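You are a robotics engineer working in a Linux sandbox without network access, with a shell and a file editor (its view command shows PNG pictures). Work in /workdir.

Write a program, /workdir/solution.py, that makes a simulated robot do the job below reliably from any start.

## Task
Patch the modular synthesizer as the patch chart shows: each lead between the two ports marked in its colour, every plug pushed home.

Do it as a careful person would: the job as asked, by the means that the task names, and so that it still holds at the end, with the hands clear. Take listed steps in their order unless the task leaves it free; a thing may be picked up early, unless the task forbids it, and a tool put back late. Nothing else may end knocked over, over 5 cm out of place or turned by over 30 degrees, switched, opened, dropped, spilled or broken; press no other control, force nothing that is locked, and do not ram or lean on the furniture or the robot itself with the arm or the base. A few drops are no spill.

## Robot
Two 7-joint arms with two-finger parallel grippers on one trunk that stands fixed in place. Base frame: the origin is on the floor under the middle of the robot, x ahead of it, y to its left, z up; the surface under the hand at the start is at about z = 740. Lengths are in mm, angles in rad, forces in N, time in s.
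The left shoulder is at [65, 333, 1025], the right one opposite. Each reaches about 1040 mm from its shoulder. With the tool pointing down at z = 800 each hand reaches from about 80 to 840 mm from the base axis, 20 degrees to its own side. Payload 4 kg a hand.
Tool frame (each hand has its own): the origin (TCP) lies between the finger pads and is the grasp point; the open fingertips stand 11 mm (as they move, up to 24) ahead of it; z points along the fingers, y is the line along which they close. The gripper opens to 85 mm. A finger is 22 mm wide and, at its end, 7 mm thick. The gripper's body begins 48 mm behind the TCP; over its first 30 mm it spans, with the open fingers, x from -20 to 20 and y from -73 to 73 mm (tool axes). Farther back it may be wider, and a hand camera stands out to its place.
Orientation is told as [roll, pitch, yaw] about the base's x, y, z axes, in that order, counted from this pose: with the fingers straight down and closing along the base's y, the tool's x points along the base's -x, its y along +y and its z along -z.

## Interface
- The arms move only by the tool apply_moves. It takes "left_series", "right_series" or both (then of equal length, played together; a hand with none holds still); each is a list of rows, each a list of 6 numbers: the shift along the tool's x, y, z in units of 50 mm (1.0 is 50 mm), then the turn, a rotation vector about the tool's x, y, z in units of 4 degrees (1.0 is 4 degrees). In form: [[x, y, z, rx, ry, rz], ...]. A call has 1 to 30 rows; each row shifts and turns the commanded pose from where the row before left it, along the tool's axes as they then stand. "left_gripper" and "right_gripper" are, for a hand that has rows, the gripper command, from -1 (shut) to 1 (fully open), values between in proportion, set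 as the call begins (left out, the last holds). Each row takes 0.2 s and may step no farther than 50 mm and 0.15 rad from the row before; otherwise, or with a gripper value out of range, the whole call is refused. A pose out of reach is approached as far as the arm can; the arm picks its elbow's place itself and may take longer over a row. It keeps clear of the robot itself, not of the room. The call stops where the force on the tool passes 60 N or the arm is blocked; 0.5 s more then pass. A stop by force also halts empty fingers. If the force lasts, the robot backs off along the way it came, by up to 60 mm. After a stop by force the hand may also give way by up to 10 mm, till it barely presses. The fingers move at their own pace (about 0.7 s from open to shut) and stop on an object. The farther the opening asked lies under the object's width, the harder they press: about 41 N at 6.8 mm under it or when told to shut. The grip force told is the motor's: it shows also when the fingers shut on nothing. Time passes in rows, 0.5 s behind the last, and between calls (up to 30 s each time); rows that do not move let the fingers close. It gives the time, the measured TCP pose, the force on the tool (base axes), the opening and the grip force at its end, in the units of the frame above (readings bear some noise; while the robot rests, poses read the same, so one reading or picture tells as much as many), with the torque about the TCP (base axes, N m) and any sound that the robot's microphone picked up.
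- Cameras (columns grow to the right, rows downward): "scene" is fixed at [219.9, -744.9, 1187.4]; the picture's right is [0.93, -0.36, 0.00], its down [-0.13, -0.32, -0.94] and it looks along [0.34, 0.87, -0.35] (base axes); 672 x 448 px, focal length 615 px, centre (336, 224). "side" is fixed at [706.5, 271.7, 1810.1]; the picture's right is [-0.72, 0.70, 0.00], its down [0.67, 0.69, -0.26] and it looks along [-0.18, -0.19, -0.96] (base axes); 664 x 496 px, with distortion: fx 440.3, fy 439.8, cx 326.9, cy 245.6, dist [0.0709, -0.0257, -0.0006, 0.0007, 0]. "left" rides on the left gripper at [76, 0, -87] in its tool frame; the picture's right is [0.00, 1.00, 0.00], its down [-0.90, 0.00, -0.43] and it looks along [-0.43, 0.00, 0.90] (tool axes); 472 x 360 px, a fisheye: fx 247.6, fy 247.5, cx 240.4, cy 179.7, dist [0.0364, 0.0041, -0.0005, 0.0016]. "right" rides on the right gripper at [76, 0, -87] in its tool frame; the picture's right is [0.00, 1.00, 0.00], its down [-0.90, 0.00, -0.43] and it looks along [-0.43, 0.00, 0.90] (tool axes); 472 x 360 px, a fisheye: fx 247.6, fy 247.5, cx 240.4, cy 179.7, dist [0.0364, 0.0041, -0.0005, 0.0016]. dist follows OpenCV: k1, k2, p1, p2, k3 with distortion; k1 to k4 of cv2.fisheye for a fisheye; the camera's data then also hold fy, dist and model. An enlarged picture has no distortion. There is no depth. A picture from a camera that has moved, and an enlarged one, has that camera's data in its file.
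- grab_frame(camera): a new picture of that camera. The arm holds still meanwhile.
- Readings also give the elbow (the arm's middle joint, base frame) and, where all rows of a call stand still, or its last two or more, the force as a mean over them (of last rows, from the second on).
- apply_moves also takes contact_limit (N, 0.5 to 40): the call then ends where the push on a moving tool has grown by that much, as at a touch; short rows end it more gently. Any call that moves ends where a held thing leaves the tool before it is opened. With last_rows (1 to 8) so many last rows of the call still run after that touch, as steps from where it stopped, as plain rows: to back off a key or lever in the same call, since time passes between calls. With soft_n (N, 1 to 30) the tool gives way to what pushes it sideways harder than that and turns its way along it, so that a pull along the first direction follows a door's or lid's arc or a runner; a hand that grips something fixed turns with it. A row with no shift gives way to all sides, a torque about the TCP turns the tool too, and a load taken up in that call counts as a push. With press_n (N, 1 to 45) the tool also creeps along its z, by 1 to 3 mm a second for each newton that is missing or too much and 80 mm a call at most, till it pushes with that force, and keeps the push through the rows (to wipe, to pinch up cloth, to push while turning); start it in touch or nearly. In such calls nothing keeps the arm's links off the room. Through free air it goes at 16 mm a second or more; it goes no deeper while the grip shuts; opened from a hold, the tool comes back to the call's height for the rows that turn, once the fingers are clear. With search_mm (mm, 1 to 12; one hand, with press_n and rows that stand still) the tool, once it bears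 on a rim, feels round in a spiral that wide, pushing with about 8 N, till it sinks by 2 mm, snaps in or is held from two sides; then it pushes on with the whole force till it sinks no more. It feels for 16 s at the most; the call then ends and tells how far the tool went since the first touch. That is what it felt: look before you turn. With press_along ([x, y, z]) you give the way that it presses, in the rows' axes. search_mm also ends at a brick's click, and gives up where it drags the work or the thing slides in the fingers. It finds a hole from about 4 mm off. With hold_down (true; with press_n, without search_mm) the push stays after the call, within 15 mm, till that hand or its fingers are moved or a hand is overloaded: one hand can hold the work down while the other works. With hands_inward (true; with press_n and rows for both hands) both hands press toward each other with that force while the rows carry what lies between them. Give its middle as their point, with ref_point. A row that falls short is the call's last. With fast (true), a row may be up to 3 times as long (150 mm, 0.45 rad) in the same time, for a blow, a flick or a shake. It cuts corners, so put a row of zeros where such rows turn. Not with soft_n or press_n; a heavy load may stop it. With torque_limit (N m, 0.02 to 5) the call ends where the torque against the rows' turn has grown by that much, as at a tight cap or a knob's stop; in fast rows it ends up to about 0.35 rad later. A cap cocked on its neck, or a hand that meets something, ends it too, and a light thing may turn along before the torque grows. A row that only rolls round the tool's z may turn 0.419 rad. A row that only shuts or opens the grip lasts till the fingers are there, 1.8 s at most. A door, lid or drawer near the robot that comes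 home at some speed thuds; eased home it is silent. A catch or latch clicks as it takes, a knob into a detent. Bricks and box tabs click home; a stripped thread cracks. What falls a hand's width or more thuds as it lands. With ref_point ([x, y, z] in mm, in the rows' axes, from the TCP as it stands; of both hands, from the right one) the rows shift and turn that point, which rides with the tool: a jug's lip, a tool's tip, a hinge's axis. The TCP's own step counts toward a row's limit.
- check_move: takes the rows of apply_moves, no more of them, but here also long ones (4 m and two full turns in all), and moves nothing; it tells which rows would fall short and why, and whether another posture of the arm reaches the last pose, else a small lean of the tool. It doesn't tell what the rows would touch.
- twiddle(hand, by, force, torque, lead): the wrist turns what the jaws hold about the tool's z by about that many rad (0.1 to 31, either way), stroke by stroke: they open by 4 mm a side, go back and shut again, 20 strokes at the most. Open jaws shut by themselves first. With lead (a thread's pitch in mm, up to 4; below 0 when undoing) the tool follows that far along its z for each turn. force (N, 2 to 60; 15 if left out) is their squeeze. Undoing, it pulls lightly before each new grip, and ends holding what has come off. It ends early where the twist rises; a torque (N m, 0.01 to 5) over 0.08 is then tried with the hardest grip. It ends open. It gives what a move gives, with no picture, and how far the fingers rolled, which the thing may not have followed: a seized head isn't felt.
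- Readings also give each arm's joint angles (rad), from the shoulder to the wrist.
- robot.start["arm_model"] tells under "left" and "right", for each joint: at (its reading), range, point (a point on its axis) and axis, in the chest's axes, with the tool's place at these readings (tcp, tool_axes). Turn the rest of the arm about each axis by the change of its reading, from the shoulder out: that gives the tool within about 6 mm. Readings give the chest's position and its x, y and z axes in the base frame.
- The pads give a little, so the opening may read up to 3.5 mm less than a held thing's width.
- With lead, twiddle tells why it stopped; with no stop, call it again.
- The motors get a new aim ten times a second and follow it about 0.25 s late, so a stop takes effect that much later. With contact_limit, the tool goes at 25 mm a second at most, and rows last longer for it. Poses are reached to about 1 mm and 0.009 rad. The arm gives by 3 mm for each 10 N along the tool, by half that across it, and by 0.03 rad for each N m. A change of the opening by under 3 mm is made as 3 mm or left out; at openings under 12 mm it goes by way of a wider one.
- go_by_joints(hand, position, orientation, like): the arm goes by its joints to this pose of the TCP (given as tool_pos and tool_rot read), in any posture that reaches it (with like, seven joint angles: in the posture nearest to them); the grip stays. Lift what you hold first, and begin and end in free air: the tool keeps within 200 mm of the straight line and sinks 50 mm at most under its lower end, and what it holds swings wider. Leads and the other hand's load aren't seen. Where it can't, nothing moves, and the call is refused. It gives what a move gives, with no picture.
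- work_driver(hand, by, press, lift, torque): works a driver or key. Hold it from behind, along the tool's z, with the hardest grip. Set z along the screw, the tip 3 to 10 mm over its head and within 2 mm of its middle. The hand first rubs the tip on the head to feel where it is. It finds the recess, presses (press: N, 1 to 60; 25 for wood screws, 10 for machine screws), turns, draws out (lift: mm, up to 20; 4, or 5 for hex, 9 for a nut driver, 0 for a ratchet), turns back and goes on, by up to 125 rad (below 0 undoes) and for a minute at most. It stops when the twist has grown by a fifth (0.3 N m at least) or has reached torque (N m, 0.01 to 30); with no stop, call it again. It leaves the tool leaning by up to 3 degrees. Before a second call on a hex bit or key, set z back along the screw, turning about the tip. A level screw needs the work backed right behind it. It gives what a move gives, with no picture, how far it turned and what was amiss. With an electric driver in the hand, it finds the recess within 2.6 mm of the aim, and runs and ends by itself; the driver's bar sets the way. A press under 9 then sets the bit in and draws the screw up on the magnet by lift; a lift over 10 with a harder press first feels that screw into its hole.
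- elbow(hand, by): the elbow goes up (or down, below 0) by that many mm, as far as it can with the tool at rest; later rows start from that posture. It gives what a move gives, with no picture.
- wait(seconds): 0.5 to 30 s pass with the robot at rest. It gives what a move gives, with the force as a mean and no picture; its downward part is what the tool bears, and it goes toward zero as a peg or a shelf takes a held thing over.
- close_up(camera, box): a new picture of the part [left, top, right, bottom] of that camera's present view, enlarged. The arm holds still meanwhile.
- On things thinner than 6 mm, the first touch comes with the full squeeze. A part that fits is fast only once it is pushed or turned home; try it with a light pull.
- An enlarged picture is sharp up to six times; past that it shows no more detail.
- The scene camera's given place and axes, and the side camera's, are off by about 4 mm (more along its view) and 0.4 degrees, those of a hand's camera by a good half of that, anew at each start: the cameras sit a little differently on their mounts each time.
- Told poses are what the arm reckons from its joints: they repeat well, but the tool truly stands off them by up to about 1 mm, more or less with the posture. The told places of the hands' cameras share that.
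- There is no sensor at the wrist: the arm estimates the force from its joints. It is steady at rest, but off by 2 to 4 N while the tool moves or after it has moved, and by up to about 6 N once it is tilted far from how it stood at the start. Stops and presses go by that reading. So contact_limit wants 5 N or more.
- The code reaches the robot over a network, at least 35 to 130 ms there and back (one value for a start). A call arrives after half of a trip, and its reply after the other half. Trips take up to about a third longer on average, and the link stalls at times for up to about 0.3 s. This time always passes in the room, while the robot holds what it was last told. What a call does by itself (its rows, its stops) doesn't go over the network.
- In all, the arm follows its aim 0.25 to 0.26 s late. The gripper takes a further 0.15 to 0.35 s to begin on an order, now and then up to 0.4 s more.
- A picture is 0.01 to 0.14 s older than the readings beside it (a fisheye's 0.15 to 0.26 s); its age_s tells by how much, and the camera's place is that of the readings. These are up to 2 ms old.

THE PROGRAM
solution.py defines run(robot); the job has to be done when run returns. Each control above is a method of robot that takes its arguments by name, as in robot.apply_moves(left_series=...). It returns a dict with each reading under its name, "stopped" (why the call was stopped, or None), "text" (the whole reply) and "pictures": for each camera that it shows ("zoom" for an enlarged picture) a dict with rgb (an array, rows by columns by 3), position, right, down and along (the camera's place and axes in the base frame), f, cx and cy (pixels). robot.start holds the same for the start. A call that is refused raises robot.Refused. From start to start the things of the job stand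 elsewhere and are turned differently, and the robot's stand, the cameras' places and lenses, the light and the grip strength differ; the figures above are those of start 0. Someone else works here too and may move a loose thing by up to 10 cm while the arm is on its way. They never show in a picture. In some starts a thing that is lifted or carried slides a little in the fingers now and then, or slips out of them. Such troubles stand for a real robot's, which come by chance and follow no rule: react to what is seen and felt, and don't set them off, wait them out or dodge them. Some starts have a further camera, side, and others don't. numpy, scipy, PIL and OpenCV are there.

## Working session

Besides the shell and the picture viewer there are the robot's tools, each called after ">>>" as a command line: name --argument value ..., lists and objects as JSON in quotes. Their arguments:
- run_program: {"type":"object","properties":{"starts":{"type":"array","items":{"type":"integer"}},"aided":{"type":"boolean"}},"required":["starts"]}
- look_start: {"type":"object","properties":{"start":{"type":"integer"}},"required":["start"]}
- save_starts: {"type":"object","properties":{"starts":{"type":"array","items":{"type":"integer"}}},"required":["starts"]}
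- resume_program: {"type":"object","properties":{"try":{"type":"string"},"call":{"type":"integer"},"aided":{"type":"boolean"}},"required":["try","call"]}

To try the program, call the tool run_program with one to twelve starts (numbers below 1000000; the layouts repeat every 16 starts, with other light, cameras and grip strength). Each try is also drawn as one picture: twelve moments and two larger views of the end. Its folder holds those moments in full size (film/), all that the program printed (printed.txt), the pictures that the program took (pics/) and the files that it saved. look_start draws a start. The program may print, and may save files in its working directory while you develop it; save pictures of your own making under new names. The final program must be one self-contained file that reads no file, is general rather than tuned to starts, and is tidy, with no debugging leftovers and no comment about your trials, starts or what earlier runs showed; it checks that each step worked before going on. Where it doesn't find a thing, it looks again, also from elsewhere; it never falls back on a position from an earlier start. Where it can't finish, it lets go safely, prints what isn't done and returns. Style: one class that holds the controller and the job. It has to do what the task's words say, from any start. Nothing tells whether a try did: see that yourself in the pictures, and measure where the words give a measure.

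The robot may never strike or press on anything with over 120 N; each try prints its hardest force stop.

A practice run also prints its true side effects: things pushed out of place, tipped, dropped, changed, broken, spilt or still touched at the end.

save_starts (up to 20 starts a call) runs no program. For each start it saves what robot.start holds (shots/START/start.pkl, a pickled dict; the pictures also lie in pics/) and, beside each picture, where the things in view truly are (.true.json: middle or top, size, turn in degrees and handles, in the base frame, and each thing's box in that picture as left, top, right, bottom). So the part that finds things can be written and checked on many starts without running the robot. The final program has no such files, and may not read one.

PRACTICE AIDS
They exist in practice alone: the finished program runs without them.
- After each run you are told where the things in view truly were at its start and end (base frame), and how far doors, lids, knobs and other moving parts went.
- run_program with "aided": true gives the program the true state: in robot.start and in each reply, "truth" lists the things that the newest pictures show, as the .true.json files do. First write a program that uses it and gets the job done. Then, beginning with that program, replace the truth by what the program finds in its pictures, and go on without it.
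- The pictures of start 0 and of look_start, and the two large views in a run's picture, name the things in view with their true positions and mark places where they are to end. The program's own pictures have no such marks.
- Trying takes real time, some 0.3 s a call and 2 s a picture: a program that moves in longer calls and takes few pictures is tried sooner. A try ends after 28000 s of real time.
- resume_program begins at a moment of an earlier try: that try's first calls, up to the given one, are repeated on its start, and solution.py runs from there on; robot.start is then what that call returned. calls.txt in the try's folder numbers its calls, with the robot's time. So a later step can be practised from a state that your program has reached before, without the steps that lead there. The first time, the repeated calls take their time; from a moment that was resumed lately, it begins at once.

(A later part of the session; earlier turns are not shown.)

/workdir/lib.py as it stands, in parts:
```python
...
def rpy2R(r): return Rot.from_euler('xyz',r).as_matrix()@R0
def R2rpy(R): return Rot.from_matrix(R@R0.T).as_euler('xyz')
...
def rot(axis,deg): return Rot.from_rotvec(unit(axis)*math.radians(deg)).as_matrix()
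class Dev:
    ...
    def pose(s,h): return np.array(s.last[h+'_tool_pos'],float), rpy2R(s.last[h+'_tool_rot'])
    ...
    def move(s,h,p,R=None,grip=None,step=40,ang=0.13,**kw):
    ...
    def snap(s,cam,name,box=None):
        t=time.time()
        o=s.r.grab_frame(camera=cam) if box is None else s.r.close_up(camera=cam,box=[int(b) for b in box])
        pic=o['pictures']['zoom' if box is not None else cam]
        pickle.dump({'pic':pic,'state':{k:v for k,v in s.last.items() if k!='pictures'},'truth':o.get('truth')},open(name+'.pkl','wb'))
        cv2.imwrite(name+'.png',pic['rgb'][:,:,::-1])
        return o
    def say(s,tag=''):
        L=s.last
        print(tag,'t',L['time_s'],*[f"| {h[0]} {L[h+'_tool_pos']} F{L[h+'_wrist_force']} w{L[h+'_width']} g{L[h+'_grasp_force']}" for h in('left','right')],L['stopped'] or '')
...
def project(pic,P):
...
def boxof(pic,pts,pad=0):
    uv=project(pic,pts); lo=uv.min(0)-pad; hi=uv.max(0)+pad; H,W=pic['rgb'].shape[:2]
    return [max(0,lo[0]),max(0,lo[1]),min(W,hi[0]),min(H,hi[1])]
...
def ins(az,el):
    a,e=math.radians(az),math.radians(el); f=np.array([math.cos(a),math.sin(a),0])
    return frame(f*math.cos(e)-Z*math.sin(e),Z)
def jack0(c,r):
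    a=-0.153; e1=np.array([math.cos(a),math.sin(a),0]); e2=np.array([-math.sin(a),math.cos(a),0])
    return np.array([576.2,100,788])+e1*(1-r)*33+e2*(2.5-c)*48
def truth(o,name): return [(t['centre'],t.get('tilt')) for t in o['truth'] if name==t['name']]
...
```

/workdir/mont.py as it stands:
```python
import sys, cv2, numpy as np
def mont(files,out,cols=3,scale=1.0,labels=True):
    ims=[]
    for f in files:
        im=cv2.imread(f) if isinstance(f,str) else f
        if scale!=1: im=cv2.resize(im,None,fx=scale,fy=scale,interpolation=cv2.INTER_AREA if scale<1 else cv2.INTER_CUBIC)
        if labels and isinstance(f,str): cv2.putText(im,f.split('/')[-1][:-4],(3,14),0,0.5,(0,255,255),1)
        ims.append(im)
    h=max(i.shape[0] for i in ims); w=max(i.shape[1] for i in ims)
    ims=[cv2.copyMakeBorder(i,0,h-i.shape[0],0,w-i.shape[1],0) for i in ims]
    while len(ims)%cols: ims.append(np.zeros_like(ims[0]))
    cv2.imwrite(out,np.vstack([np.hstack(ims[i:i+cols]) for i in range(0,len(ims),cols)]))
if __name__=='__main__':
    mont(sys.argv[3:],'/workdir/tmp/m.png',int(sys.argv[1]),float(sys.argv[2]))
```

>>> resume_program --try "runs/009_start0" --call 55 --aided true

```text
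start 0: the program ran to its end; ended at 86 s after 14 calls; force stops 0; side effects: ms yellow a is still touched; ms yellow b is still touched; picture: runs/010_start0/film.png
truly, at the start (base frame, mm): red lead middle [454.0, 420.0, 742.0]; red plug middle [481.0, 329.0, 744.0], turned 65.0 degrees; red plug middle [516.0, 348.0, 744.0], turned 172.0 degrees; yellow lead middle [516.0, -204.0, 742.0]; yellow plug middle [447.0, -138.0, 744.0], turned -171.0 degrees; yellow plug middle [480.0, -116.0, 744.0], turned 61.0 degrees; blue lead middle [588.0, 416.0, 742.0]; blue plug middle [570.0, 322.0, 744.0], turned 38.0 degrees; blue plug middle [610.0, 323.0, 744.0], turned 145.0 degrees; green lead middle [624.0, -214.0, 742.0]; green plug middle [604.0, -120.0, 744.0], turned 155.0 degrees; green plug middle [644.0, -120.0, 744.0], turned 27.0 degrees; orange lead middle [664.0, 402.0, 742.0]; orange plug middle [644.0, 309.0, 744.0], turned 43.0 degrees; orange plug middle [684.0, 309.0, 744.0], turned 136.0 degrees; purple lead middle [750.0, -247.0, 742.0]
truly, at the end (base frame, mm): red lead middle [454.0, 420.0, 742.0]; red plug middle [481.0, 329.0, 744.0], turned 65.0 degrees; red plug middle [516.0, 348.0, 744.0], turned 172.0 degrees; yellow lead middle [602.0, 139.0, 924.0]; yellow plug middle [574.0, 50.0, 897.0], turned 6.0 degrees; yellow plug middle [595.0, 221.0, 814.0], turned -30.0 degrees; blue lead middle [588.0, 416.0, 742.0]; blue plug middle [570.0, 322.0, 744.0], turned 38.0 degrees; blue plug middle [610.0, 323.0, 744.0], turned 145.0 degrees; green lead middle [624.0, -214.0, 742.0]; green plug middle [604.0, -120.0, 744.0], turned 155.0 degrees; green plug middle [644.0, -120.0, 744.0], turned 27.0 degrees; orange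 lead middle [664.0, 402.0, 742.0]; orange plug middle [644.0, 309.0, 744.0], turned 43.0 degrees; orange plug middle [684.0, 309.0, 744.0], turned 136.0 degrees; purple lead middle [750.0, -247.0, 742.0]
left [-15.918881    0.         34.6974386]
right [-19.20471082   0.          38.13799726]
left [0.229, 0.124, 0.14, 2.243, 1.887, -0.679, -1.192] [113.0, 322.8, 1442.1]
right [-0.642, 0.763, -1.347, 2.302, -1.229, -0.286, 2.009] [283.1, -510.1, 1333.0]
left [0.241, 0.485, 0.278, 2.238, 0.927, -0.518, -0.627] [253.0, 288.2, 1396.2]
right [-0.009, 0.937, -1.192, 1.915, -1.192, -0.913, 1.491] [395.0, -342.0, 1279.0]
 t 83.1 | l [581.9, 223.8, 828.3] F[2.0, -0.8, 2.7] w8.9 g40.3 | r [562.8, 43.7, 913.6] F[-0.1, 2.1, -0.9] w8.9 g40.4 
[582.45409377 224.20991129 823.79114283]
[([575.0, 50.0, 897.0], 6), ([594.0, 222.0, 814.0], 1)]
2 [-0.7 -0.4  4.5] [0.5, -0.7, 6.4] [-0.03, 0.26, -0.07] []
MOVE left [582. 224. 824.] -> [581.8 223.9 828.2] err 4.5 0.012 None
0 [-0.7 -0.3  4.4] [-0.8, -0.2, 9.7] [-0.03, 0.27, -0.07] []
MOVE left [582. 224. 822.] -> [581.8 223.5 828.3] err 6.6 0.005 None
-2 [-0.7 -0.7  4.5] [-6.2, 0.2, 21.5] [0.12, 0.4, -0.04] []
MOVE left [582. 224. 820.] -> [582.2 223.5 827.9] err 8.1 0.012 None
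-4 [-0.3 -0.7  4.1] [-11.6, 1.6, 36.1] [-0.14, 0.3, -0.18] []
[([574.0, 50.0, 897.0], 6), ([595.0, 221.0, 814.0], 0)]
```

```bash
cd /workdir; cd $(ls -d runs/*/ | tail -1); python3 ../../mont.py 4 0.75 a?.png; tail -1 calls.txt
```

```text
69 86.4 s close_up
```

View /workdir/tmp/m.png

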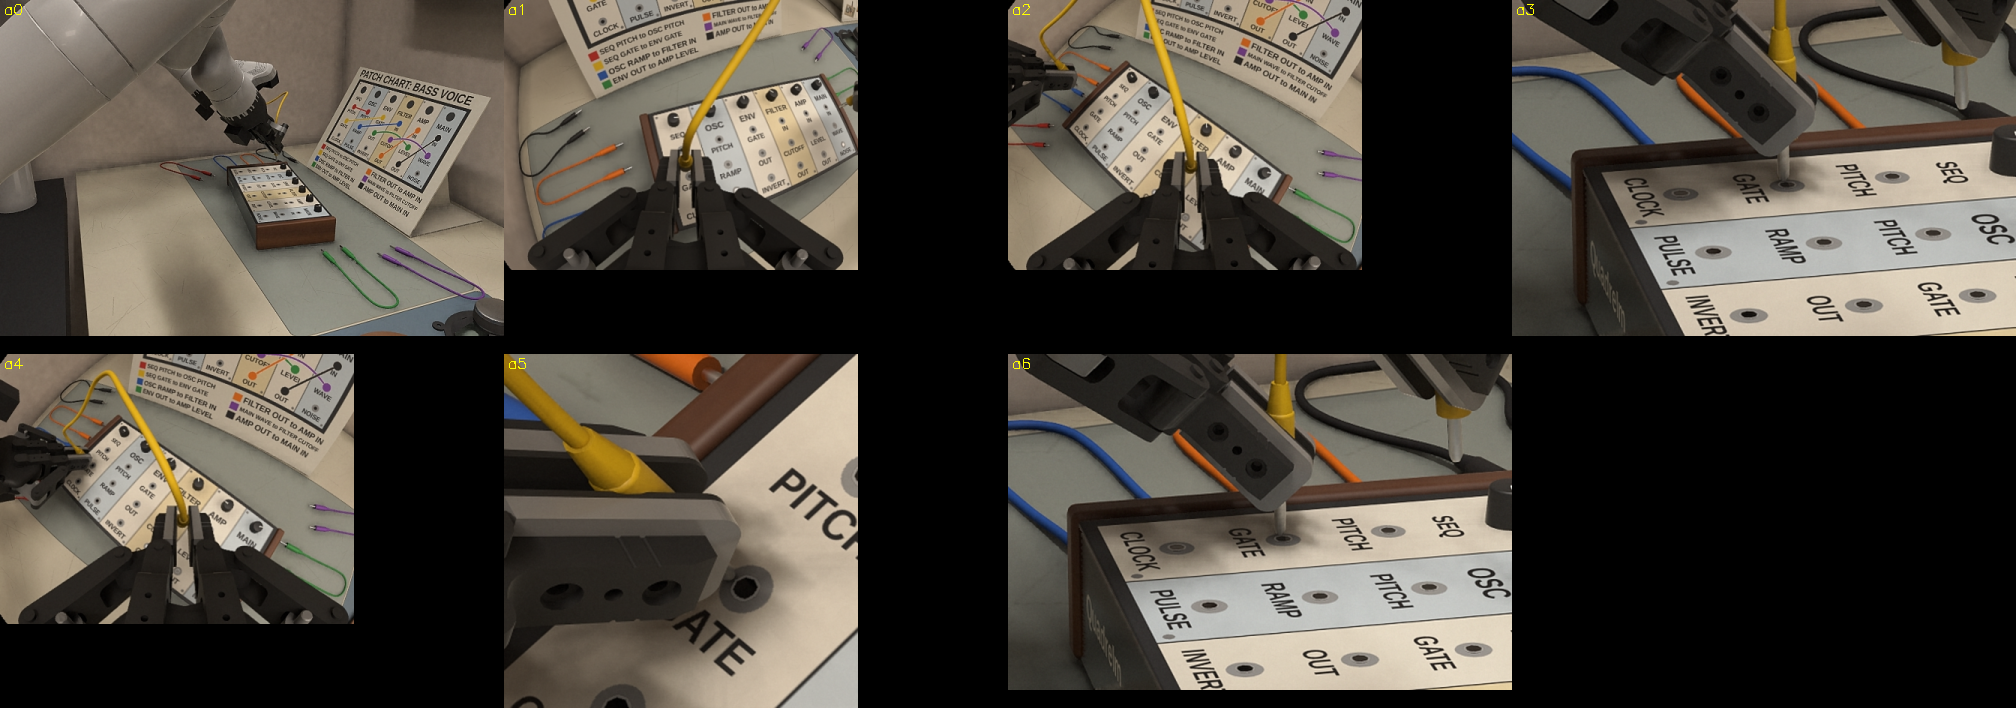

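```bash
cd /workdir; cat > tmp/t4.py <<'EOF'
import sys; sys.path.insert(0,'/workdir')
from lib import *; from mont import mont
ims=[]
for f,h in [('008_start0/a2','left'),('008_start0/a4','left'),('008_start0/a5','left'),('010_start0/a5','left'),('010_start0/a6','left'),('006_start0/p1','right')]:
    o=pickle.load(open('runs/'+f+'.pkl','rb')); im=o['pic']['rgb'][:,:,::-1].copy()
    p=np.array(o['state'][h+'_tool_pos']); R=rpy2R(o['state'][h+'_tool_rot'])
    for t in o['truth']:
        if t['name']=='yellow plug':
            uv=project(o['pic'],t['centre']); cv2.circle(im,tuple(int(v) for v in uv),4,(0,0,255),-1); print(f,t,(R.T@(t['centre']-p)).round(1))
    for y in(-4.5,4.5):
        for x in(-11,11):
            uv=project(o['pic'],p+R@[x,y,24]); cv2.circle(im,tuple(int(v) for v in uv),3,(0,255,0),-1)
    A=np.array([o['pic'][k] for k in('right','down','along')])
    print((R.T@(o['pic']['position']-p)).round(1),(A@R).round(3).tolist())
    ims.append(im)
mont(ims,'tmp/m.png',3,0.9)
EOF
python3 tmp/t4.py
```

```text
008_start0/a2 {'name': 'yellow plug', 'centre': [420.0, -52.0, 1157.0], 'size': [9.0, 9.0, 49.0], 'yaw': -170.0, 'tilt': 90, 'foot_top_z': [1152.0, 1162.0]} [252.   25.6 -60.9]
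008_start0/a2 {'name': 'yellow plug', 'centre': [416.0, 33.0, 880.0], 'size': [9.0, 9.0, 49.0], 'yaw': -74.0, 'tilt': 3, 'foot_top_z': [855.0, 905.0]} [-1.2  0.1 77.7]
[ 75.7   0.2 -87.3] [[-0.0, 1.0, 0.002], [-0.904, 0.001, -0.428], [-0.428, -0.001, 0.904]]
008_start0/a4 {'name': 'yellow plug', 'centre': [420.0, -52.0, 1157.0], 'size': [9.0, 9.0, 49.0], 'yaw': -170.0, 'tilt': 90, 'foot_top_z': [1152.0, 1162.0]} [ 252.4   25.2 -121. ]
008_start0/a4 {'name': 'yellow plug', 'centre': [419.0, 34.0, 880.0], 'size': [9.0, 9.0, 49.0], 'yaw': -74.0, 'tilt': 1, 'foot_top_z': [855.0, 905.0]} [-0.8 -3.8 17.6]
[ 76.2  -0.2 -87. ] [[-0.0, 1.0, 0.001], [-0.903, -0.0, -0.43], [-0.43, -0.001, 0.903]]
008_start0/a5 {'name': 'yellow plug', 'centre': [420.0, -52.0, 1157.0], 'size': [9.0, 9.0, 49.0], 'yaw': -170.0, 'tilt': 90, 'foot_top_z': [1152.0, 1162.0]} [ 252.4   25.2 -121. ]
008_start0/a5 {'name': 'yellow plug', 'centre': [419.0, 34.0, 880.0], 'size': [9.0, 9.0, 49.0], 'yaw': -74.0, 'tilt': 1, 'foot_top_z': [855.0, 905.0]} [-0.8 -3.8 17.6]
[685.4 450.6 269.6] [[0.468, -0.751, 0.466], [-0.479, 0.228, 0.848], [-0.743, -0.62, -0.253]]
010_start0/a5 {'name': 'yellow plug', 'centre': [575.0, 50.0, 897.0], 'size': [9.0, 9.0, 49.0], 'yaw': 6.0, 'tilt': 6, 'foot_top_z': [872.0, 922.0]} [ 96.1 160.4   0.4]
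010_start0/a5 {'name': 'yellow plug', 'centre': [594.0, 222.0, 814.0], 'size': [9.0, 9.0, 49.0], 'yaw': -30.0, 'tilt': 1, 'foot_top_z': [790.0, 839.0]} [-1.9 -3.6 18.4]
[ 179.9  178.  -101.7] [[0.581, 0.571, 0.58], [-0.616, 0.775, -0.145], [-0.532, -0.273, 0.801]]
010_start0/a6 {'name': 'yellow plug', 'centre': [574.0, 50.0, 897.0], 'size': [9.0, 9.0, 49.0], 'yaw': 6.0, 'tilt': 6, 'foot_top_z': [872.0, 922.0]} [ 95.6 160.6  -0.7]
010_start0/a6 {'name': 'yellow plug', 'centre': [595.0, 221.0, 814.0], 'size': [9.0, 9.0, 49.0], 'yaw': -30.0, 'tilt': 0, 'foot_top_z': [790.0, 839.0]} [-1.1 -3.2 18.8]
[ 314.6 1031.1 -190.4] [[0.697, -0.067, 0.714], [-0.655, 0.345, 0.672], [-0.291, -0.936, 0.197]]
006_start0/p1 {'name': 'yellow plug', 'centre': [447.0, -138.0, 744.0], 'size': [9.0, 9.0, 49.0], 'yaw': -171.0, 'tilt': 90, 'foot_top_z': [740.0, 749.0]} [-0.6  0.3 90.4]
006_start0/p1 {'name': 'yellow plug', 'centre': [480.0, -116.0, 744.0], 'size': [9.0, 9.0, 49.0], 'yaw': 61.0, 'tilt': 90, 'foot_top_z': [740.0, 749.0]} [ -1.3 -39.3  90.4]
[ 75.2   0.1 -86.8] [[0.002, 1.0, 0.0], [-0.903, 0.002, -0.429], [-0.429, 0.001, 0.903]]
```

View /workdir/tmp/m.png

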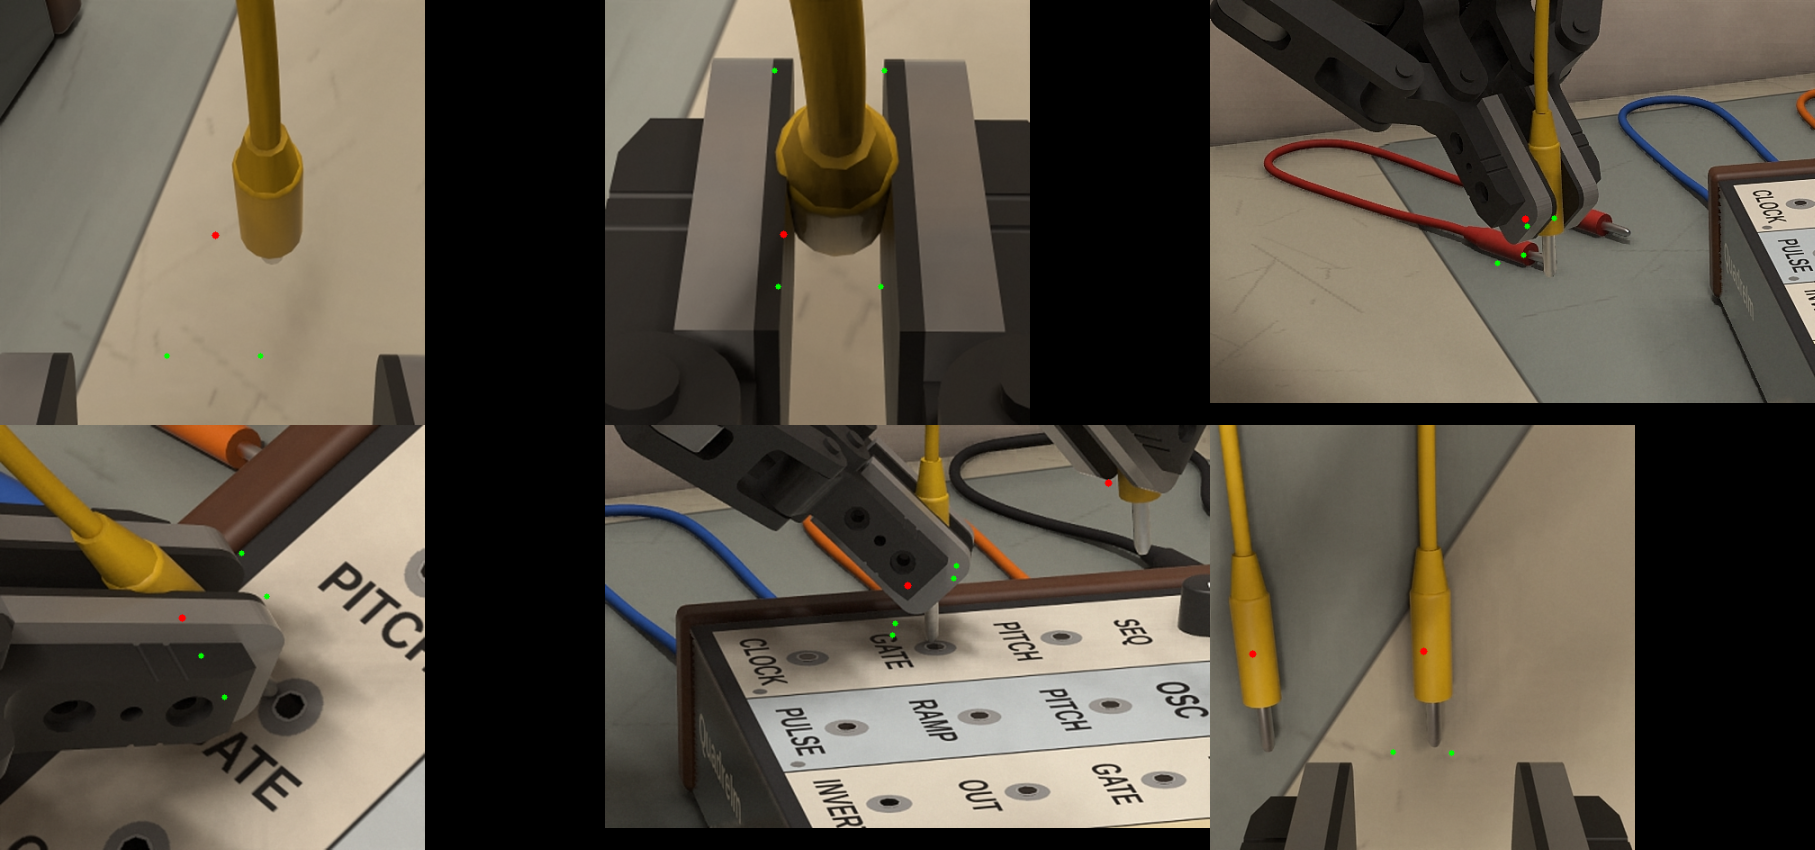

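```bash
cd /workdir; cat >> lib.py <<'EOF'
def extra(o): return [l for l in o['text'].split('\n') if not l.startswith(('left','right','chest','time_s'))]
EOF
cat > exp.py <<'EOF'
def run(robot):
    d=Dev(robot); t0=time.time(); sc=pickle.load(open('/workdir/shots/0/start.pkl','rb'))['pictures']['scene']
    Rl=ins(-25,45); pl=np.array([582.45,224.2,823.8]); J=jack0(0,1)
    base=pl.copy()
    for k,off in enumerate([[0,0],[0,0],[1,0],[0,-1.5],[-2.5,0]]):
        d.move('left',base+[off[0],off[1],7],Rl); d.say('start')
        d.last=robot.apply_moves(left_series=[[0]*6]*5,press_n=20,search_mm=5,press_along=[float(x) for x in Rl.T@-Z]); d.say('search'); print(extra(d.last), d.last['left_tool_rot'],d.last['left_moment'])
        d.cmd['left']=d.pose('left')
        o=d.snap('scene',f'a{k}',boxof(sc,[J+[0,0,50],J-[0,0,20]],10)); print(truth(o,'yellow plug'))
        p=d.pose('left')[0]
        if k==0:
            base[:2]=p[:2]
            for z in range(2,22,2):
                d.last=robot.apply_moves(left_series=[[float(x) for x in Rl.T@Z*2/50]+[0,0,0]]); print(z,np.round(d.last['left_tool_pos']-p,1),d.last['left_wrist_force'],extra(d.last))
            d.cmd['left']=d.pose('left')
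        d.move('left',[p[0],p[1],base[2]+9],Rl,step=5)
        o=d.snap('scene',f'b{k}',boxof(sc,[J+[0,0,50],J-[0,0,20]],10)); print(truth(o,'yellow plug'))
EOF
cat lib.py exp.py > solution.py; sed -n 56,69p runs/010_start0/calls.txt
```

```text
56 80.1 s apply_moves
57 81.9 s apply_moves
58 82.0 s grab_frame
59 82.1 s grab_frame
60 82.2 s grab_frame
61 83.1 s apply_moves
62 83.2 s close_up
63 83.3 s grab_frame
64 83.3 s close_up
65 84.1 s apply_moves
66 84.9 s apply_moves
67 85.6 s apply_moves
68 86.4 s apply_moves
69 86.4 s close_up
```

>>> resume_program --try "runs/010_start0" --call 61 --aided true

```text
start 0: the program ran to its end; ended at 128 s after 35 calls; force stops 0; side effects: ms yellow a is still touched; ms yellow b is still touched; picture: runs/011_start0/film.png
truly, at the start (base frame, mm): red lead middle [454.0, 420.0, 742.0]; red plug middle [481.0, 329.0, 744.0], turned 65.0 degrees; red plug middle [516.0, 348.0, 744.0], turned 172.0 degrees; yellow lead middle [516.0, -204.0, 742.0]; yellow plug middle [447.0, -138.0, 744.0], turned -171.0 degrees; yellow plug middle [480.0, -116.0, 744.0], turned 61.0 degrees; blue lead middle [588.0, 416.0, 742.0]; blue plug middle [570.0, 322.0, 744.0], turned 38.0 degrees; blue plug middle [610.0, 323.0, 744.0], turned 145.0 degrees; green lead middle [624.0, -214.0, 742.0]; green plug middle [604.0, -120.0, 744.0], turned 155.0 degrees; green plug middle [644.0, -120.0, 744.0], turned 27.0 degrees; orange lead middle [664.0, 402.0, 742.0]; orange plug middle [644.0, 309.0, 744.0], turned 43.0 degrees; orange plug middle [684.0, 309.0, 744.0], turned 136.0 degrees; purple lead middle [750.0, -247.0, 742.0]
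truly, at the end (base frame, mm): red lead middle [454.0, 420.0, 742.0]; red plug middle [481.0, 329.0, 744.0], turned 65.0 degrees; red plug middle [516.0, 348.0, 744.0], turned 172.0 degrees; yellow lead middle [601.0, 138.0, 925.0]; yellow plug middle [575.0, 50.0, 897.0], turned 6.0 degrees; yellow plug middle [592.0, 218.0, 818.0], turned -31.0 degrees; blue lead middle [588.0, 416.0, 742.0]; blue plug middle [570.0, 322.0, 744.0], turned 38.0 degrees; blue plug middle [610.0, 323.0, 744.0], turned 145.0 degrees; green lead middle [624.0, -214.0, 742.0]; green plug middle [604.0, -120.0, 744.0], turned 155.0 degrees; green plug middle [644.0, -120.0, 744.0], turned 27.0 degrees; orange lead middle [664.0, 402.0, 742.0]; orange plug middle [644.0, 309.0, 744.0], turned 43.0 degrees; orange plug middle [684.0, 309.0, 744.0], turned 136.0 degrees; purple lead middle [750.0, -247.0, 742.0]
['the left tool went since the first touch: [-1.0, 0.1, -5.1]', 'stopped in row 5 (left hand): it sank and bears again, or is held from two sides; the commanded pose is now the measured one'] [-0.023, 0.834, 2.703] [0.06, 0.43, 0.11]
[([575.0, 50.0, 897.0], 6), ([593.0, 217.0, 805.0], 4)]
[([575.0, 50.0, 897.0], 6), ([593.0, 217.0, 818.0], 2)]
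start t 112.3 | l [581.8, 219.1, 830.4] F[3.1, -3.3, 1.4] w8.9 g41.0 | r [562.8, 43.7, 913.5] F[0.4, 1.1, -1.6] w8.9 g41.1 
search t 115.7 | l [580.1, 219.8, 819.6] F[1.3, -1.8, 0.8] w8.9 g41.0 | r [562.8, 43.7, 913.5] F[0.5, 1.0, -1.3] w8.9 g40.7 stopped in row 5 (left hand): it sank and bears again, or is held from two sides; the commanded pose is now the measured one
['the left tool went since the first touch: [-1.0, 0.4, -7.5]', 'stopped in row 5 (left hand): it sank and bears again, or is held from two sides; the commanded pose is now the measured one'] [0.0, 0.812, 2.705] [0.15, 0.33, 0.1]
[([575.0, 50.0, 897.0], 6), ([593.0, 217.0, 806.0], 4)]
[([575.0, 50.0, 897.0], 6), ([593.0, 217.0, 819.0], 2)]
start t 117.8 | l [580.9, 218.5, 831.0] F[1.2, -2.5, -0.3] w8.9 g40.6 | r [562.8, 43.7, 913.5] F[0.8, 0.8, -1.7] w8.9 g40.9 
search t 121.2 | l [580.0, 219.6, 819.6] F[2.8, -1.7, 2.3] w8.9 g41.0 | r [562.8, 43.7, 913.5] F[0.3, 1.4, -1.4] w8.9 g40.9 stopped in row 5 (left hand): it sank and bears again, or is held from two sides; the commanded pose is now the measured one
['the left tool went since the first touch: [-0.6, 0.8, -7.7]', 'stopped in row 5 (left hand): it sank and bears again, or is held from two sides; the commanded pose is now the measured one'] [-0.012, 0.81, 2.698] [0.14, 0.47, 0.02]
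[([575.0, 50.0, 897.0], 6), ([593.0, 217.0, 806.0], 4)]
[([575.0, 50.0, 897.0], 6), ([592.0, 217.0, 818.0], 3)]
start t 123.2 | l [578.0, 220.0, 830.4] F[1.9, -1.4, -0.1] w8.9 g41.1 | r [562.8, 43.7, 913.5] F[0.5, 1.7, -1.6] w8.9 g40.8 
search t 126.4 | l [579.4, 219.8, 820.4] F[2.2, -2.0, 0.7] w8.9 g40.6 | r [562.8, 43.7, 913.4] F[0.4, 1.6, -1.7] w8.9 g40.7 stopped in row 5 (left hand): it sank and bears again, or is held from two sides; the commanded pose is now the measured one
['the left tool went since the first touch: [-0.2, 0.3, -6.5]', 'stopped in row 5 (left hand): it sank and bears again, or is held from two sides; the commanded pose is now the measured one'] [-0.007, 0.824, 2.712] [0.15, 0.33, 0.19]
[([575.0, 50.0, 897.0], 6), ([592.0, 217.0, 807.0], 4)]
[([575.0, 50.0, 897.0], 6), ([592.0, 218.0, 818.0], 2)]
```

```bash
cd /workdir; cd $(ls -d runs/*/ | tail -1); cat printed.txt | head -24
```

```text
start t 84.0 | l [583.0, 223.6, 829.7] F[1.2, -1.2, 0.5] w8.9 g40.9 | r [562.8, 43.7, 913.4] F[-0.2, 2.1, -0.8] w8.9 g41.1 
search t 91.7 | l [580.1, 219.3, 819.1] F[3.1, -3.6, -0.1] w8.9 g40.3 | r [562.9, 43.7, 913.4] F[-0.3, 1.3, -0.9] w8.9 g40.6 stopped in row 5 (left hand): it sank and bears again, or is held from two sides; the commanded pose is now the measured one
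['the left tool went since the first touch: [-2.6, -4.4, -9.1]', 'stopped in row 5 (left hand): it sank and bears again, or is held from two sides; the commanded pose is now the measured one'] [-0.01, 0.822, 2.712] [0.3, 0.3, 0.33]
[([575.0, 50.0, 897.0], 6), ([593.0, 217.0, 806.0], 4)]
2 [0.1 0.  0.2] [3.2, -3.3, -2.5] []
4 [-0.1  0.1  2.9] [2.1, -3.5, -2.1] []
6 [-0.1  0.   6.8] [0.4, -2.4, 3.4] []
8 [-0.3  0.1  7.2] [3.7, -4.6, 1.6] []
10 [-0.5  0.   9.6] [3.0, -4.2, 1.2] []
12 [-0.3  0.1 11.9] [3.4, -3.8, 0.8] []
14 [-0.4  0.1 13.9] [3.2, -2.9, 1.1] []
16 [-0.4  0.  15.5] [3.2, -2.7, 0.3] []
18 [-0.4  0.2 18. ] [2.8, -2.7, 0.8] []
20 [-0.4  0.  19.2] [2.5, -2.1, 0.1] []
[([575.0, 50.0, 897.0], 6), ([592.0, 217.0, 820.0], 2)]
start t 101.3 | l [580.0, 219.6, 831.3] F[0.2, -1.2, 0.0] w8.9 g40.8 | r [562.8, 43.7, 913.5] F[0.0, 1.3, -1.0] w8.9 g40.5 
search t 110.2 | l [579.8, 219.4, 818.4] F[2.6, -2.0, 1.9] w8.9 g40.7 | r [562.9, 43.7, 913.4] F[0.6, 1.2, -1.4] w8.9 g40.9 stopped in row 5 (left hand): it sank and bears again, or is held from two sides; the commanded pose is now the measured one
['the left tool went since the first touch: [-1.0, 0.1, -5.1]', 'stopped in row 5 (left hand): it sank and bears again, or is held from two sides; the commanded pose is now the measured one'] [-0.023, 0.834, 2.703] [0.06, 0.43, 0.11]
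[([575.0, 50.0, 897.0], 6), ([593.0, 217.0, 805.0], 4)]
[([575.0, 50.0, 897.0], 6), ([593.0, 217.0, 818.0], 2)]
start t 112.3 | l [581.8, 219.1, 830.4] F[3.1, -3.3, 1.4] w8.9 g41.0 | r [562.8, 43.7, 913.5] F[0.4, 1.1, -1.6] w8.9 g41.1 
search t 115.7 | l [580.1, 219.8, 819.6] F[1.3, -1.8, 0.8] w8.9 g41.0 | r [562.8, 43.7, 913.5] F[0.5, 1.0, -1.3] w8.9 g40.7 stopped in row 5 (left hand): it sank and bears again, or is held from two sides; the commanded pose is now the measured one
['the left tool went since the first touch: [-1.0, 0.4, -7.5]', 'stopped in row 5 (left hand): it sank and bears again, or is held from two sides; the commanded pose is now the measured one'] [0.0, 0.812, 2.705] [0.15, 0.33, 0.1]
[([575.0, 50.0, 897.0], 6), ([593.0, 217.0, 806.0], 4)]
```

```bash
cd /workdir; cd $(ls -d runs/*/ | tail -1); python3 - <<'EOF'
import cv2,sys
sys.path.insert(0,'/workdir')
from mont import mont
mont([cv2.imread(f)[60:330,220:470] for f in ['a0.png','b0.png','a1.png','a4.png']],'/workdir/tmp/m.png',4,1.6)
EOF
grep -n "" calls.txt | sed -n 62,66p
```

```text
62:62 84.0 s apply_moves
63:63 91.7 s apply_moves
64:64 91.8 s close_up
65:65 92.6 s apply_moves
66:66 93.3 s apply_moves
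```

View /workdir/tmp/m.png

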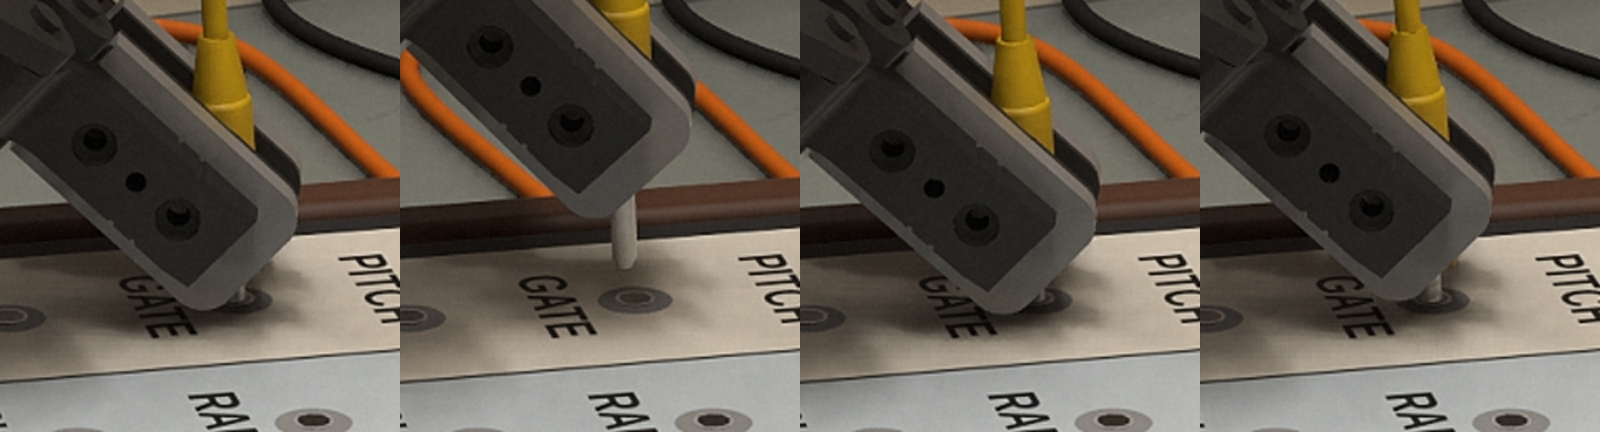

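```bash
cd /workdir; cat > exp.py <<'EOF'
def run(robot):
    d=Dev(robot); t0=time.time(); sc=pickle.load(open('/workdir/shots/0/start.pkl','rb'))['pictures']['scene']
    J=jack0(0,1)
    p,R=d.pose('left')
    def steps(zs,tag):
        for z in zs:
            d.last=robot.apply_moves(left_series=[[float(x) for x in R.T@Z*z/50]+[0,0,0]]); L=d.last; print(tag,np.round(L['left_tool_pos']-p,1),L['left_tool_rot'],L['left_wrist_force'],extra(L))
            if abs(L['left_wrist_force'][2])>38: break
    steps([-2]*10,'push')
    o=d.snap('scene','a0',boxof(sc,[J+[0,0,50],J-[0,0,20]],10)); print(truth(o,'yellow plug'))
    steps([2]*14,'pull')
    o=d.snap('scene','a1',boxof(sc,[J+[0,0,50],J-[0,0,20]],10)); print(truth(o,'yellow plug'))
EOF
cat lib.py exp.py > solution.py
```

```text
(no output)
```

>>> resume_program --try "runs/011_start0" --call 63 --aided true

```text
start 0: the program ran to its end; ended at 110 s after 26 calls; force stops 0; side effects: ms yellow a is still touched; ms yellow b is still touched; picture: runs/012_start0/film.png
truly, at the start (base frame, mm): red lead middle [454.0, 420.0, 742.0]; red plug middle [481.0, 329.0, 744.0], turned 65.0 degrees; red plug middle [516.0, 348.0, 744.0], turned 172.0 degrees; yellow lead middle [516.0, -204.0, 742.0]; yellow plug middle [447.0, -138.0, 744.0], turned -171.0 degrees; yellow plug middle [480.0, -116.0, 744.0], turned 61.0 degrees; blue lead middle [588.0, 416.0, 742.0]; blue plug middle [570.0, 322.0, 744.0], turned 38.0 degrees; blue plug middle [610.0, 323.0, 744.0], turned 145.0 degrees; green lead middle [624.0, -214.0, 742.0]; green plug middle [604.0, -120.0, 744.0], turned 155.0 degrees; green plug middle [644.0, -120.0, 744.0], turned 27.0 degrees; orange lead middle [664.0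, 402.0, 742.0]; orange plug middle [644.0, 309.0, 744.0], turned 43.0 degrees; orange plug middle [684.0, 309.0, 744.0], turned 136.0 degrees; purple lead middle [750.0, -247.0, 742.0]
truly, at the end (base frame, mm): red lead middle [454.0, 420.0, 742.0]; red plug middle [481.0, 329.0, 744.0], turned 65.0 degrees; red plug middle [516.0, 348.0, 744.0], turned 172.0 degrees; yellow lead middle [602.0, 137.0, 923.0]; yellow plug middle [575.0, 50.0, 897.0], turned 6.0 degrees; yellow plug middle [593.0, 217.0, 813.0], turned -29.0 degrees; blue lead middle [588.0, 416.0, 742.0]; blue plug middle [570.0, 322.0, 744.0], turned 38.0 degrees; blue plug middle [610.0, 323.0, 744.0], turned 145.0 degrees; green lead middle [624.0, -214.0, 742.0]; green plug middle [604.0, -120.0, 744.0], turned 155.0 degrees; green plug middle [644.0, -120.0, 744.0], turned 27.0 degrees; orange lead middle [664.0, 402.0, 742.0]; orange plug middle [644.0, 309.0, 744.0], turned 43.0 degrees; orange plug middle [684.0, 309.0, 744.0], turned 136.0 degrees; purple lead middle [750.0, -247.0, 742.0]
push [0. 0. 0.] [-0.009, 0.824, 2.714] [1.0, -3.1, 4.9] []
push [-0.1  0.   0. ] [-0.009, 0.826, 2.714] [-0.1, -2.8, 8.4] []
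push [-0.1  0.1  0. ] [-0.009, 0.829, 2.714] [-1.4, -2.5, 11.9] []
push [-0.2  0.1 -0.1] [-0.009, 0.831, 2.714] [-2.6, -2.0, 15.2] []
push [-0.2  0.2 -0.1] [-0.009, 0.834, 2.714] [-3.8, -1.7, 18.6] []
push [-0.3  0.2 -0.2] [-0.009, 0.838, 2.714] [-5.0, -1.4, 22.2] []
push [-0.3  0.2 -0.2] [-0.011, 0.843, 2.712] [-6.8, -0.9, 26.9] []
push [-0.4  0.3 -0.3] [-0.011, 0.847, 2.712] [-8.3, -0.4, 30.2] []
push [-0.4  0.3 -0.7] [-0.01, 0.848, 2.712] [-9.2, -0.1, 31.8] []
push [-0.5  0.4 -0.8] [-0.008, 0.85, 2.712] [-10.3, 0.1, 35.6] []
[([574.0, 50.0, 897.0], 6), ([593.0, 217.0, 805.0], 4)]
pull [-0.4  0.4 -0.8] [-0.009, 0.848, 2.712] [-8.9, -0.2, 32.0] []
pull [-0.3  0.3 -0.8] [-0.009, 0.846, 2.712] [-7.6, -0.5, 28.6] []
pull [-0.3  0.3 -0.8] [-0.009, 0.843, 2.712] [-6.3, -0.8, 25.3] []
pull [-0.2  0.3 -0.7] [-0.009, 0.841, 2.712] [-4.9, -1.3, 22.1] []
pull [-0.1  0.2 -0.7] [-0.007, 0.838, 2.714] [-3.7, -1.5, 18.7] []
pull [-0.1  0.2 -0.7] [-0.007, 0.836, 2.714] [-2.6, -1.8, 15.3] []
pull [ 0.   0.1 -0.6] [-0.009, 0.833, 2.714] [-1.3, -2.1, 11.8] []
pull [ 0.1  0.1 -0.6] [-0.009, 0.829, 2.714] [-0.1, -2.5, 8.4] []
pull [ 0.1  0.  -0.5] [-0.009, 0.826, 2.714] [1.1, -2.9, 4.9] []
pull [ 0.3  0.  -0.5] [-0.009, 0.824, 2.714] [2.2, -3.2, 1.3] []
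pull [0.  0.  1.1] [-0.01, 0.822, 2.712] [2.1, -3.6, -0.9] []
pull [0.3 0.  3.2] [-0.01, 0.822, 2.712] [1.6, -2.7, -1.6] []
pull [0.2 0.  6.6] [-0.01, 0.824, 2.712] [0.4, -2.5, 0.6] []
pull [ 0.1 -0.1  7.7] [-0.009, 0.824, 2.712] [1.7, -3.2, 0.7] []
[([575.0, 50.0, 897.0], 6), ([593.0, 217.0, 813.0], 2)]
```

```bash
cd /workdir; cd $(ls -d runs/*/ | tail -1); cat printed.txt | head -14
```

```text
push [0. 0. 0.] [-0.009, 0.824, 2.714] [1.0, -3.1, 4.9] []
push [-0.1  0.   0. ] [-0.009, 0.826, 2.714] [-0.1, -2.8, 8.4] []
push [-0.1  0.1  0. ] [-0.009, 0.829, 2.714] [-1.4, -2.5, 11.9] []
push [-0.2  0.1 -0.1] [-0.009, 0.831, 2.714] [-2.6, -2.0, 15.2] []
push [-0.2  0.2 -0.1] [-0.009, 0.834, 2.714] [-3.8, -1.7, 18.6] []
push [-0.3  0.2 -0.2] [-0.009, 0.838, 2.714] [-5.0, -1.4, 22.2] []
push [-0.3  0.2 -0.2] [-0.011, 0.843, 2.712] [-6.8, -0.9, 26.9] []
push [-0.4  0.3 -0.3] [-0.011, 0.847, 2.712] [-8.3, -0.4, 30.2] []
push [-0.4  0.3 -0.7] [-0.01, 0.848, 2.712] [-9.2, -0.1, 31.8] []
push [-0.5  0.4 -0.8] [-0.008, 0.85, 2.712] [-10.3, 0.1, 35.6] []
[([574.0, 50.0, 897.0], 6), ([593.0, 217.0, 805.0], 4)]
pull [-0.4  0.4 -0.8] [-0.009, 0.848, 2.712] [-8.9, -0.2, 32.0] []
pull [-0.3  0.3 -0.8] [-0.009, 0.846, 2.712] [-7.6, -0.5, 28.6] []
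pull [-0.3  0.3 -0.8] [-0.009, 0.843, 2.712] [-6.3, -0.8, 25.3] []
```

```bash
cd /workdir; cat > exp.py <<'EOF'
def run(robot):
    d=Dev(robot); t0=time.time(); sc=pickle.load(open('/workdir/shots/0/start.pkl','rb'))['pictures']['scene']
    J=jack0(0,1)
    p,R=d.pose('left'); tip=p+R@[-16,0,33.]
    R2=R@rot([0,1,0],-3.5); print(R2rpy(R2))
    d.move('left',tip-R2@[-16,0,33.]+[0,0,1],R2); d.say('straight'); R=R2
    o=d.snap('scene','a0',boxof(sc,[J+[0,0,50],J-[0,0,20]],10)); print(truth(o,'yellow plug'))
    def steps(zs,tag):
        for z in zs:
            d.last=robot.apply_moves(left_series=[[float(x) for x in R.T@Z*z/50]+[0,0,0]]); L=d.last; print(tag,np.round(L['left_tool_pos']-p,1),L['left_tool_rot'],L['left_wrist_force'],extra(L))
            if L['left_wrist_force'][2]>33: break
    steps([-2]*13,'push')
    o=d.snap('scene','a1',boxof(sc,[J+[0,0,50],J-[0,0,20]],10)); print(truth(o,'yellow plug'))
    steps([3]*12,'pull')
    o=d.snap('scene','a2',boxof(sc,[J+[0,0,50],J-[0,0,20]],10)); print(truth(o,'yellow plug'))
EOF
cat lib.py exp.py > solution.py
```

```text
(no output)
```

>>> resume_program --try "runs/011_start0" --call 63 --aided true

```text
start 0: the program ran to its end; ended at 110 s after 27 calls; force stops 0; side effects: ms yellow a is still touched; ms yellow b is still touched; picture: runs/013_start0/film.png
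truly, at the start (base frame, mm): red lead middle [454.0, 420.0, 742.0]; red plug middle [481.0, 329.0, 744.0], turned 65.0 degrees; red plug middle [516.0, 348.0, 744.0], turned 172.0 degrees; yellow lead middle [516.0, -204.0, 742.0]; yellow plug middle [447.0, -138.0, 744.0], turned -171.0 degrees; yellow plug middle [480.0, -116.0, 744.0], turned 61.0 degrees; blue lead middle [588.0, 416.0, 742.0]; blue plug middle [570.0, 322.0, 744.0], turned 38.0 degrees; blue plug middle [610.0, 323.0, 744.0], turned 145.0 degrees; green lead middle [624.0, -214.0, 742.0]; green plug middle [604.0, -120.0, 744.0], turned 155.0 degrees; green plug middle [644.0, -120.0, 744.0], turned 27.0 degrees; orange lead middle [664.0, 402.0, 742.0]; orange plug middle [644.0, 309.0, 744.0], turned 43.0 degrees; orange plug middle [684.0, 309.0, 744.0], turned 136.0 degrees; purple lead middle [750.0, -247.0, 742.0]
truly, at the end (base frame, mm): red lead middle [454.0, 420.0, 742.0]; red plug middle [481.0, 329.0, 744.0], turned 65.0 degrees; red plug middle [516.0, 348.0, 744.0], turned 172.0 degrees; yellow lead middle [604.0, 136.0, 927.0]; yellow plug middle [575.0, 50.0, 897.0], turned 6.0 degrees; yellow plug middle [594.0, 217.0, 822.0], turned -29.0 degrees; blue lead middle [588.0, 416.0, 742.0]; blue plug middle [570.0, 322.0, 744.0], turned 38.0 degrees; blue plug middle [610.0, 323.0, 744.0], turned 145.0 degrees; green lead middle [624.0, -214.0, 742.0]; green plug middle [604.0, -120.0, 744.0], turned 155.0 degrees; green plug middle [644.0, -120.0, 744.0], turned 27.0 degrees; orange lead middle [664.0, 402.0, 742.0]; orange plug middle [644.0, 309.0, 744.0], turned 43.0 degrees; orange plug middle [684.0, 309.0, 744.0], turned 136.0 degrees; purple lead middle [750.0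, -247.0, 742.0]
[-0.01034006  0.76091695  2.71292725]
straight t 92.5 | l [581.5, 218.8, 820.1] F[-0.8, -2.5, 1.0] w8.9 g40.8 | r [562.8, 43.6, 913.5] F[-0.3, 1.3, -0.8] w8.9 g40.7 
[([575.0, 50.0, 897.0], 6), ([594.0, 217.0, 806.0], 1)]
push [ 1.3 -0.5  1.1] [-0.005, 0.768, 2.716] [-2.6, -2.0, 3.6] []
push [ 1.3 -0.4  1.1] [-0.005, 0.771, 2.716] [-3.9, -1.7, 7.2] []
push [ 1.3 -0.4  0.8] [-0.005, 0.773, 2.716] [-4.8, -1.4, 10.0] []
push [ 1.3 -0.6  0.4] [-0.005, 0.775, 2.716] [-5.6, -1.0, 11.8] []
push [ 1.2 -0.5 -0.2] [-0.006, 0.777, 2.716] [-6.9, -0.3, 15.2] []
push [ 1.2 -0.5 -0.3] [-0.005, 0.778, 2.717] [-7.8, 0.0, 18.1] []
push [ 1.1 -0.5 -0.4] [-0.004, 0.782, 2.718] [-8.9, 0.2, 21.7] []
push [ 1.1 -0.4 -0.4] [-0.003, 0.785, 2.718] [-8.4, -0.2, 24.4] []
push [ 1.  -0.4 -0.4] [-0.004, 0.787, 2.718] [-9.4, 0.2, 27.8] []
push [ 0.9 -0.4 -0.5] [-0.004, 0.791, 2.718] [-10.8, 0.5, 31.1] []
push [ 0.9 -0.3 -0.5] [-0.004, 0.792, 2.717] [-12.1, 0.9, 34.7] []
[([574.0, 50.0, 897.0], 6), ([593.0, 217.0, 805.0], 2)]
pull [ 1.  -0.4 -0.5] [-0.004, 0.791, 2.717] [-10.2, 0.4, 29.9] []
pull [ 1.  -0.4 -0.4] [-0.004, 0.787, 2.716] [-8.1, -0.3, 24.7] []
pull [ 1.1 -0.4 -0.4] [-0.004, 0.784, 2.716] [-6.3, -0.7, 19.3] []
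pull [ 1.2 -0.5 -0.3] [-0.004, 0.779, 2.716] [-4.7, -1.1, 14.0] []
pull [ 1.3 -0.5 -0.3] [-0.004, 0.775, 2.716] [-2.9, -1.7, 8.6] []
pull [ 1.5 -0.6 -0.2] [-0.005, 0.771, 2.716] [-1.4, -2.5, 3.5] []
pull [ 1.6 -0.7  0.9] [-0.005, 0.768, 2.716] [0.1, -2.9, -0.3] []
pull [ 1.7 -0.8  3. ] [-0.005, 0.759, 2.716] [2.2, -4.0, -3.3] []
pull [ 1.8 -1.1  7.8] [-0.005, 0.761, 2.716] [0.2, -3.5, -0.2] []
pull [ 1.5 -0.4  9.8] [-0.005, 0.759, 2.715] [0.4, -3.2, -0.4] []
pull [ 1.8 -0.6 13.1] [-0.005, 0.759, 2.715] [-0.2, -3.1, -0.8] []
pull [ 1.8 -0.5 16.6] [-0.005, 0.761, 2.716] [0.4, -3.8, 0.0] []
[([575.0, 50.0, 897.0], 6), ([594.0, 217.0, 822.0], 0)]
```

```bash
cd /workdir; cd $(ls -d runs/*/ | tail -1); cat printed.txt | head -14;  python3 - <<'EOF'
import cv2,sys
sys.path.insert(0,'/workdir')
from mont import mont
mont([cv2.imread(f)[60:330,220:470] for f in ['a0.png','a1.png','a2.png']],'/workdir/tmp/m.png',4,1.6)
EOF
```

```text
[-0.01034006  0.76091695  2.71292725]
straight t 92.5 | l [581.5, 218.8, 820.1] F[-0.8, -2.5, 1.0] w8.9 g40.8 | r [562.8, 43.6, 913.5] F[-0.3, 1.3, -0.8] w8.9 g40.7 
[([575.0, 50.0, 897.0], 6), ([594.0, 217.0, 806.0], 1)]
push [ 1.3 -0.5  1.1] [-0.005, 0.768, 2.716] [-2.6, -2.0, 3.6] []
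push [ 1.3 -0.4  1.1] [-0.005, 0.771, 2.716] [-3.9, -1.7, 7.2] []
push [ 1.3 -0.4  0.8] [-0.005, 0.773, 2.716] [-4.8, -1.4, 10.0] []
push [ 1.3 -0.6  0.4] [-0.005, 0.775, 2.716] [-5.6, -1.0, 11.8] []
push [ 1.2 -0.5 -0.2] [-0.006, 0.777, 2.716] [-6.9, -0.3, 15.2] []
push [ 1.2 -0.5 -0.3] [-0.005, 0.778, 2.717] [-7.8, 0.0, 18.1] []
push [ 1.1 -0.5 -0.4] [-0.004, 0.782, 2.718] [-8.9, 0.2, 21.7] []
push [ 1.1 -0.4 -0.4] [-0.003, 0.785, 2.718] [-8.4, -0.2, 24.4] []
push [ 1.  -0.4 -0.4] [-0.004, 0.787, 2.718] [-9.4, 0.2, 27.8] []
push [ 0.9 -0.4 -0.5] [-0.004, 0.791, 2.718] [-10.8, 0.5, 31.1] []
push [ 0.9 -0.3 -0.5] [-0.004, 0.792, 2.717] [-12.1, 0.9, 34.7] []
```

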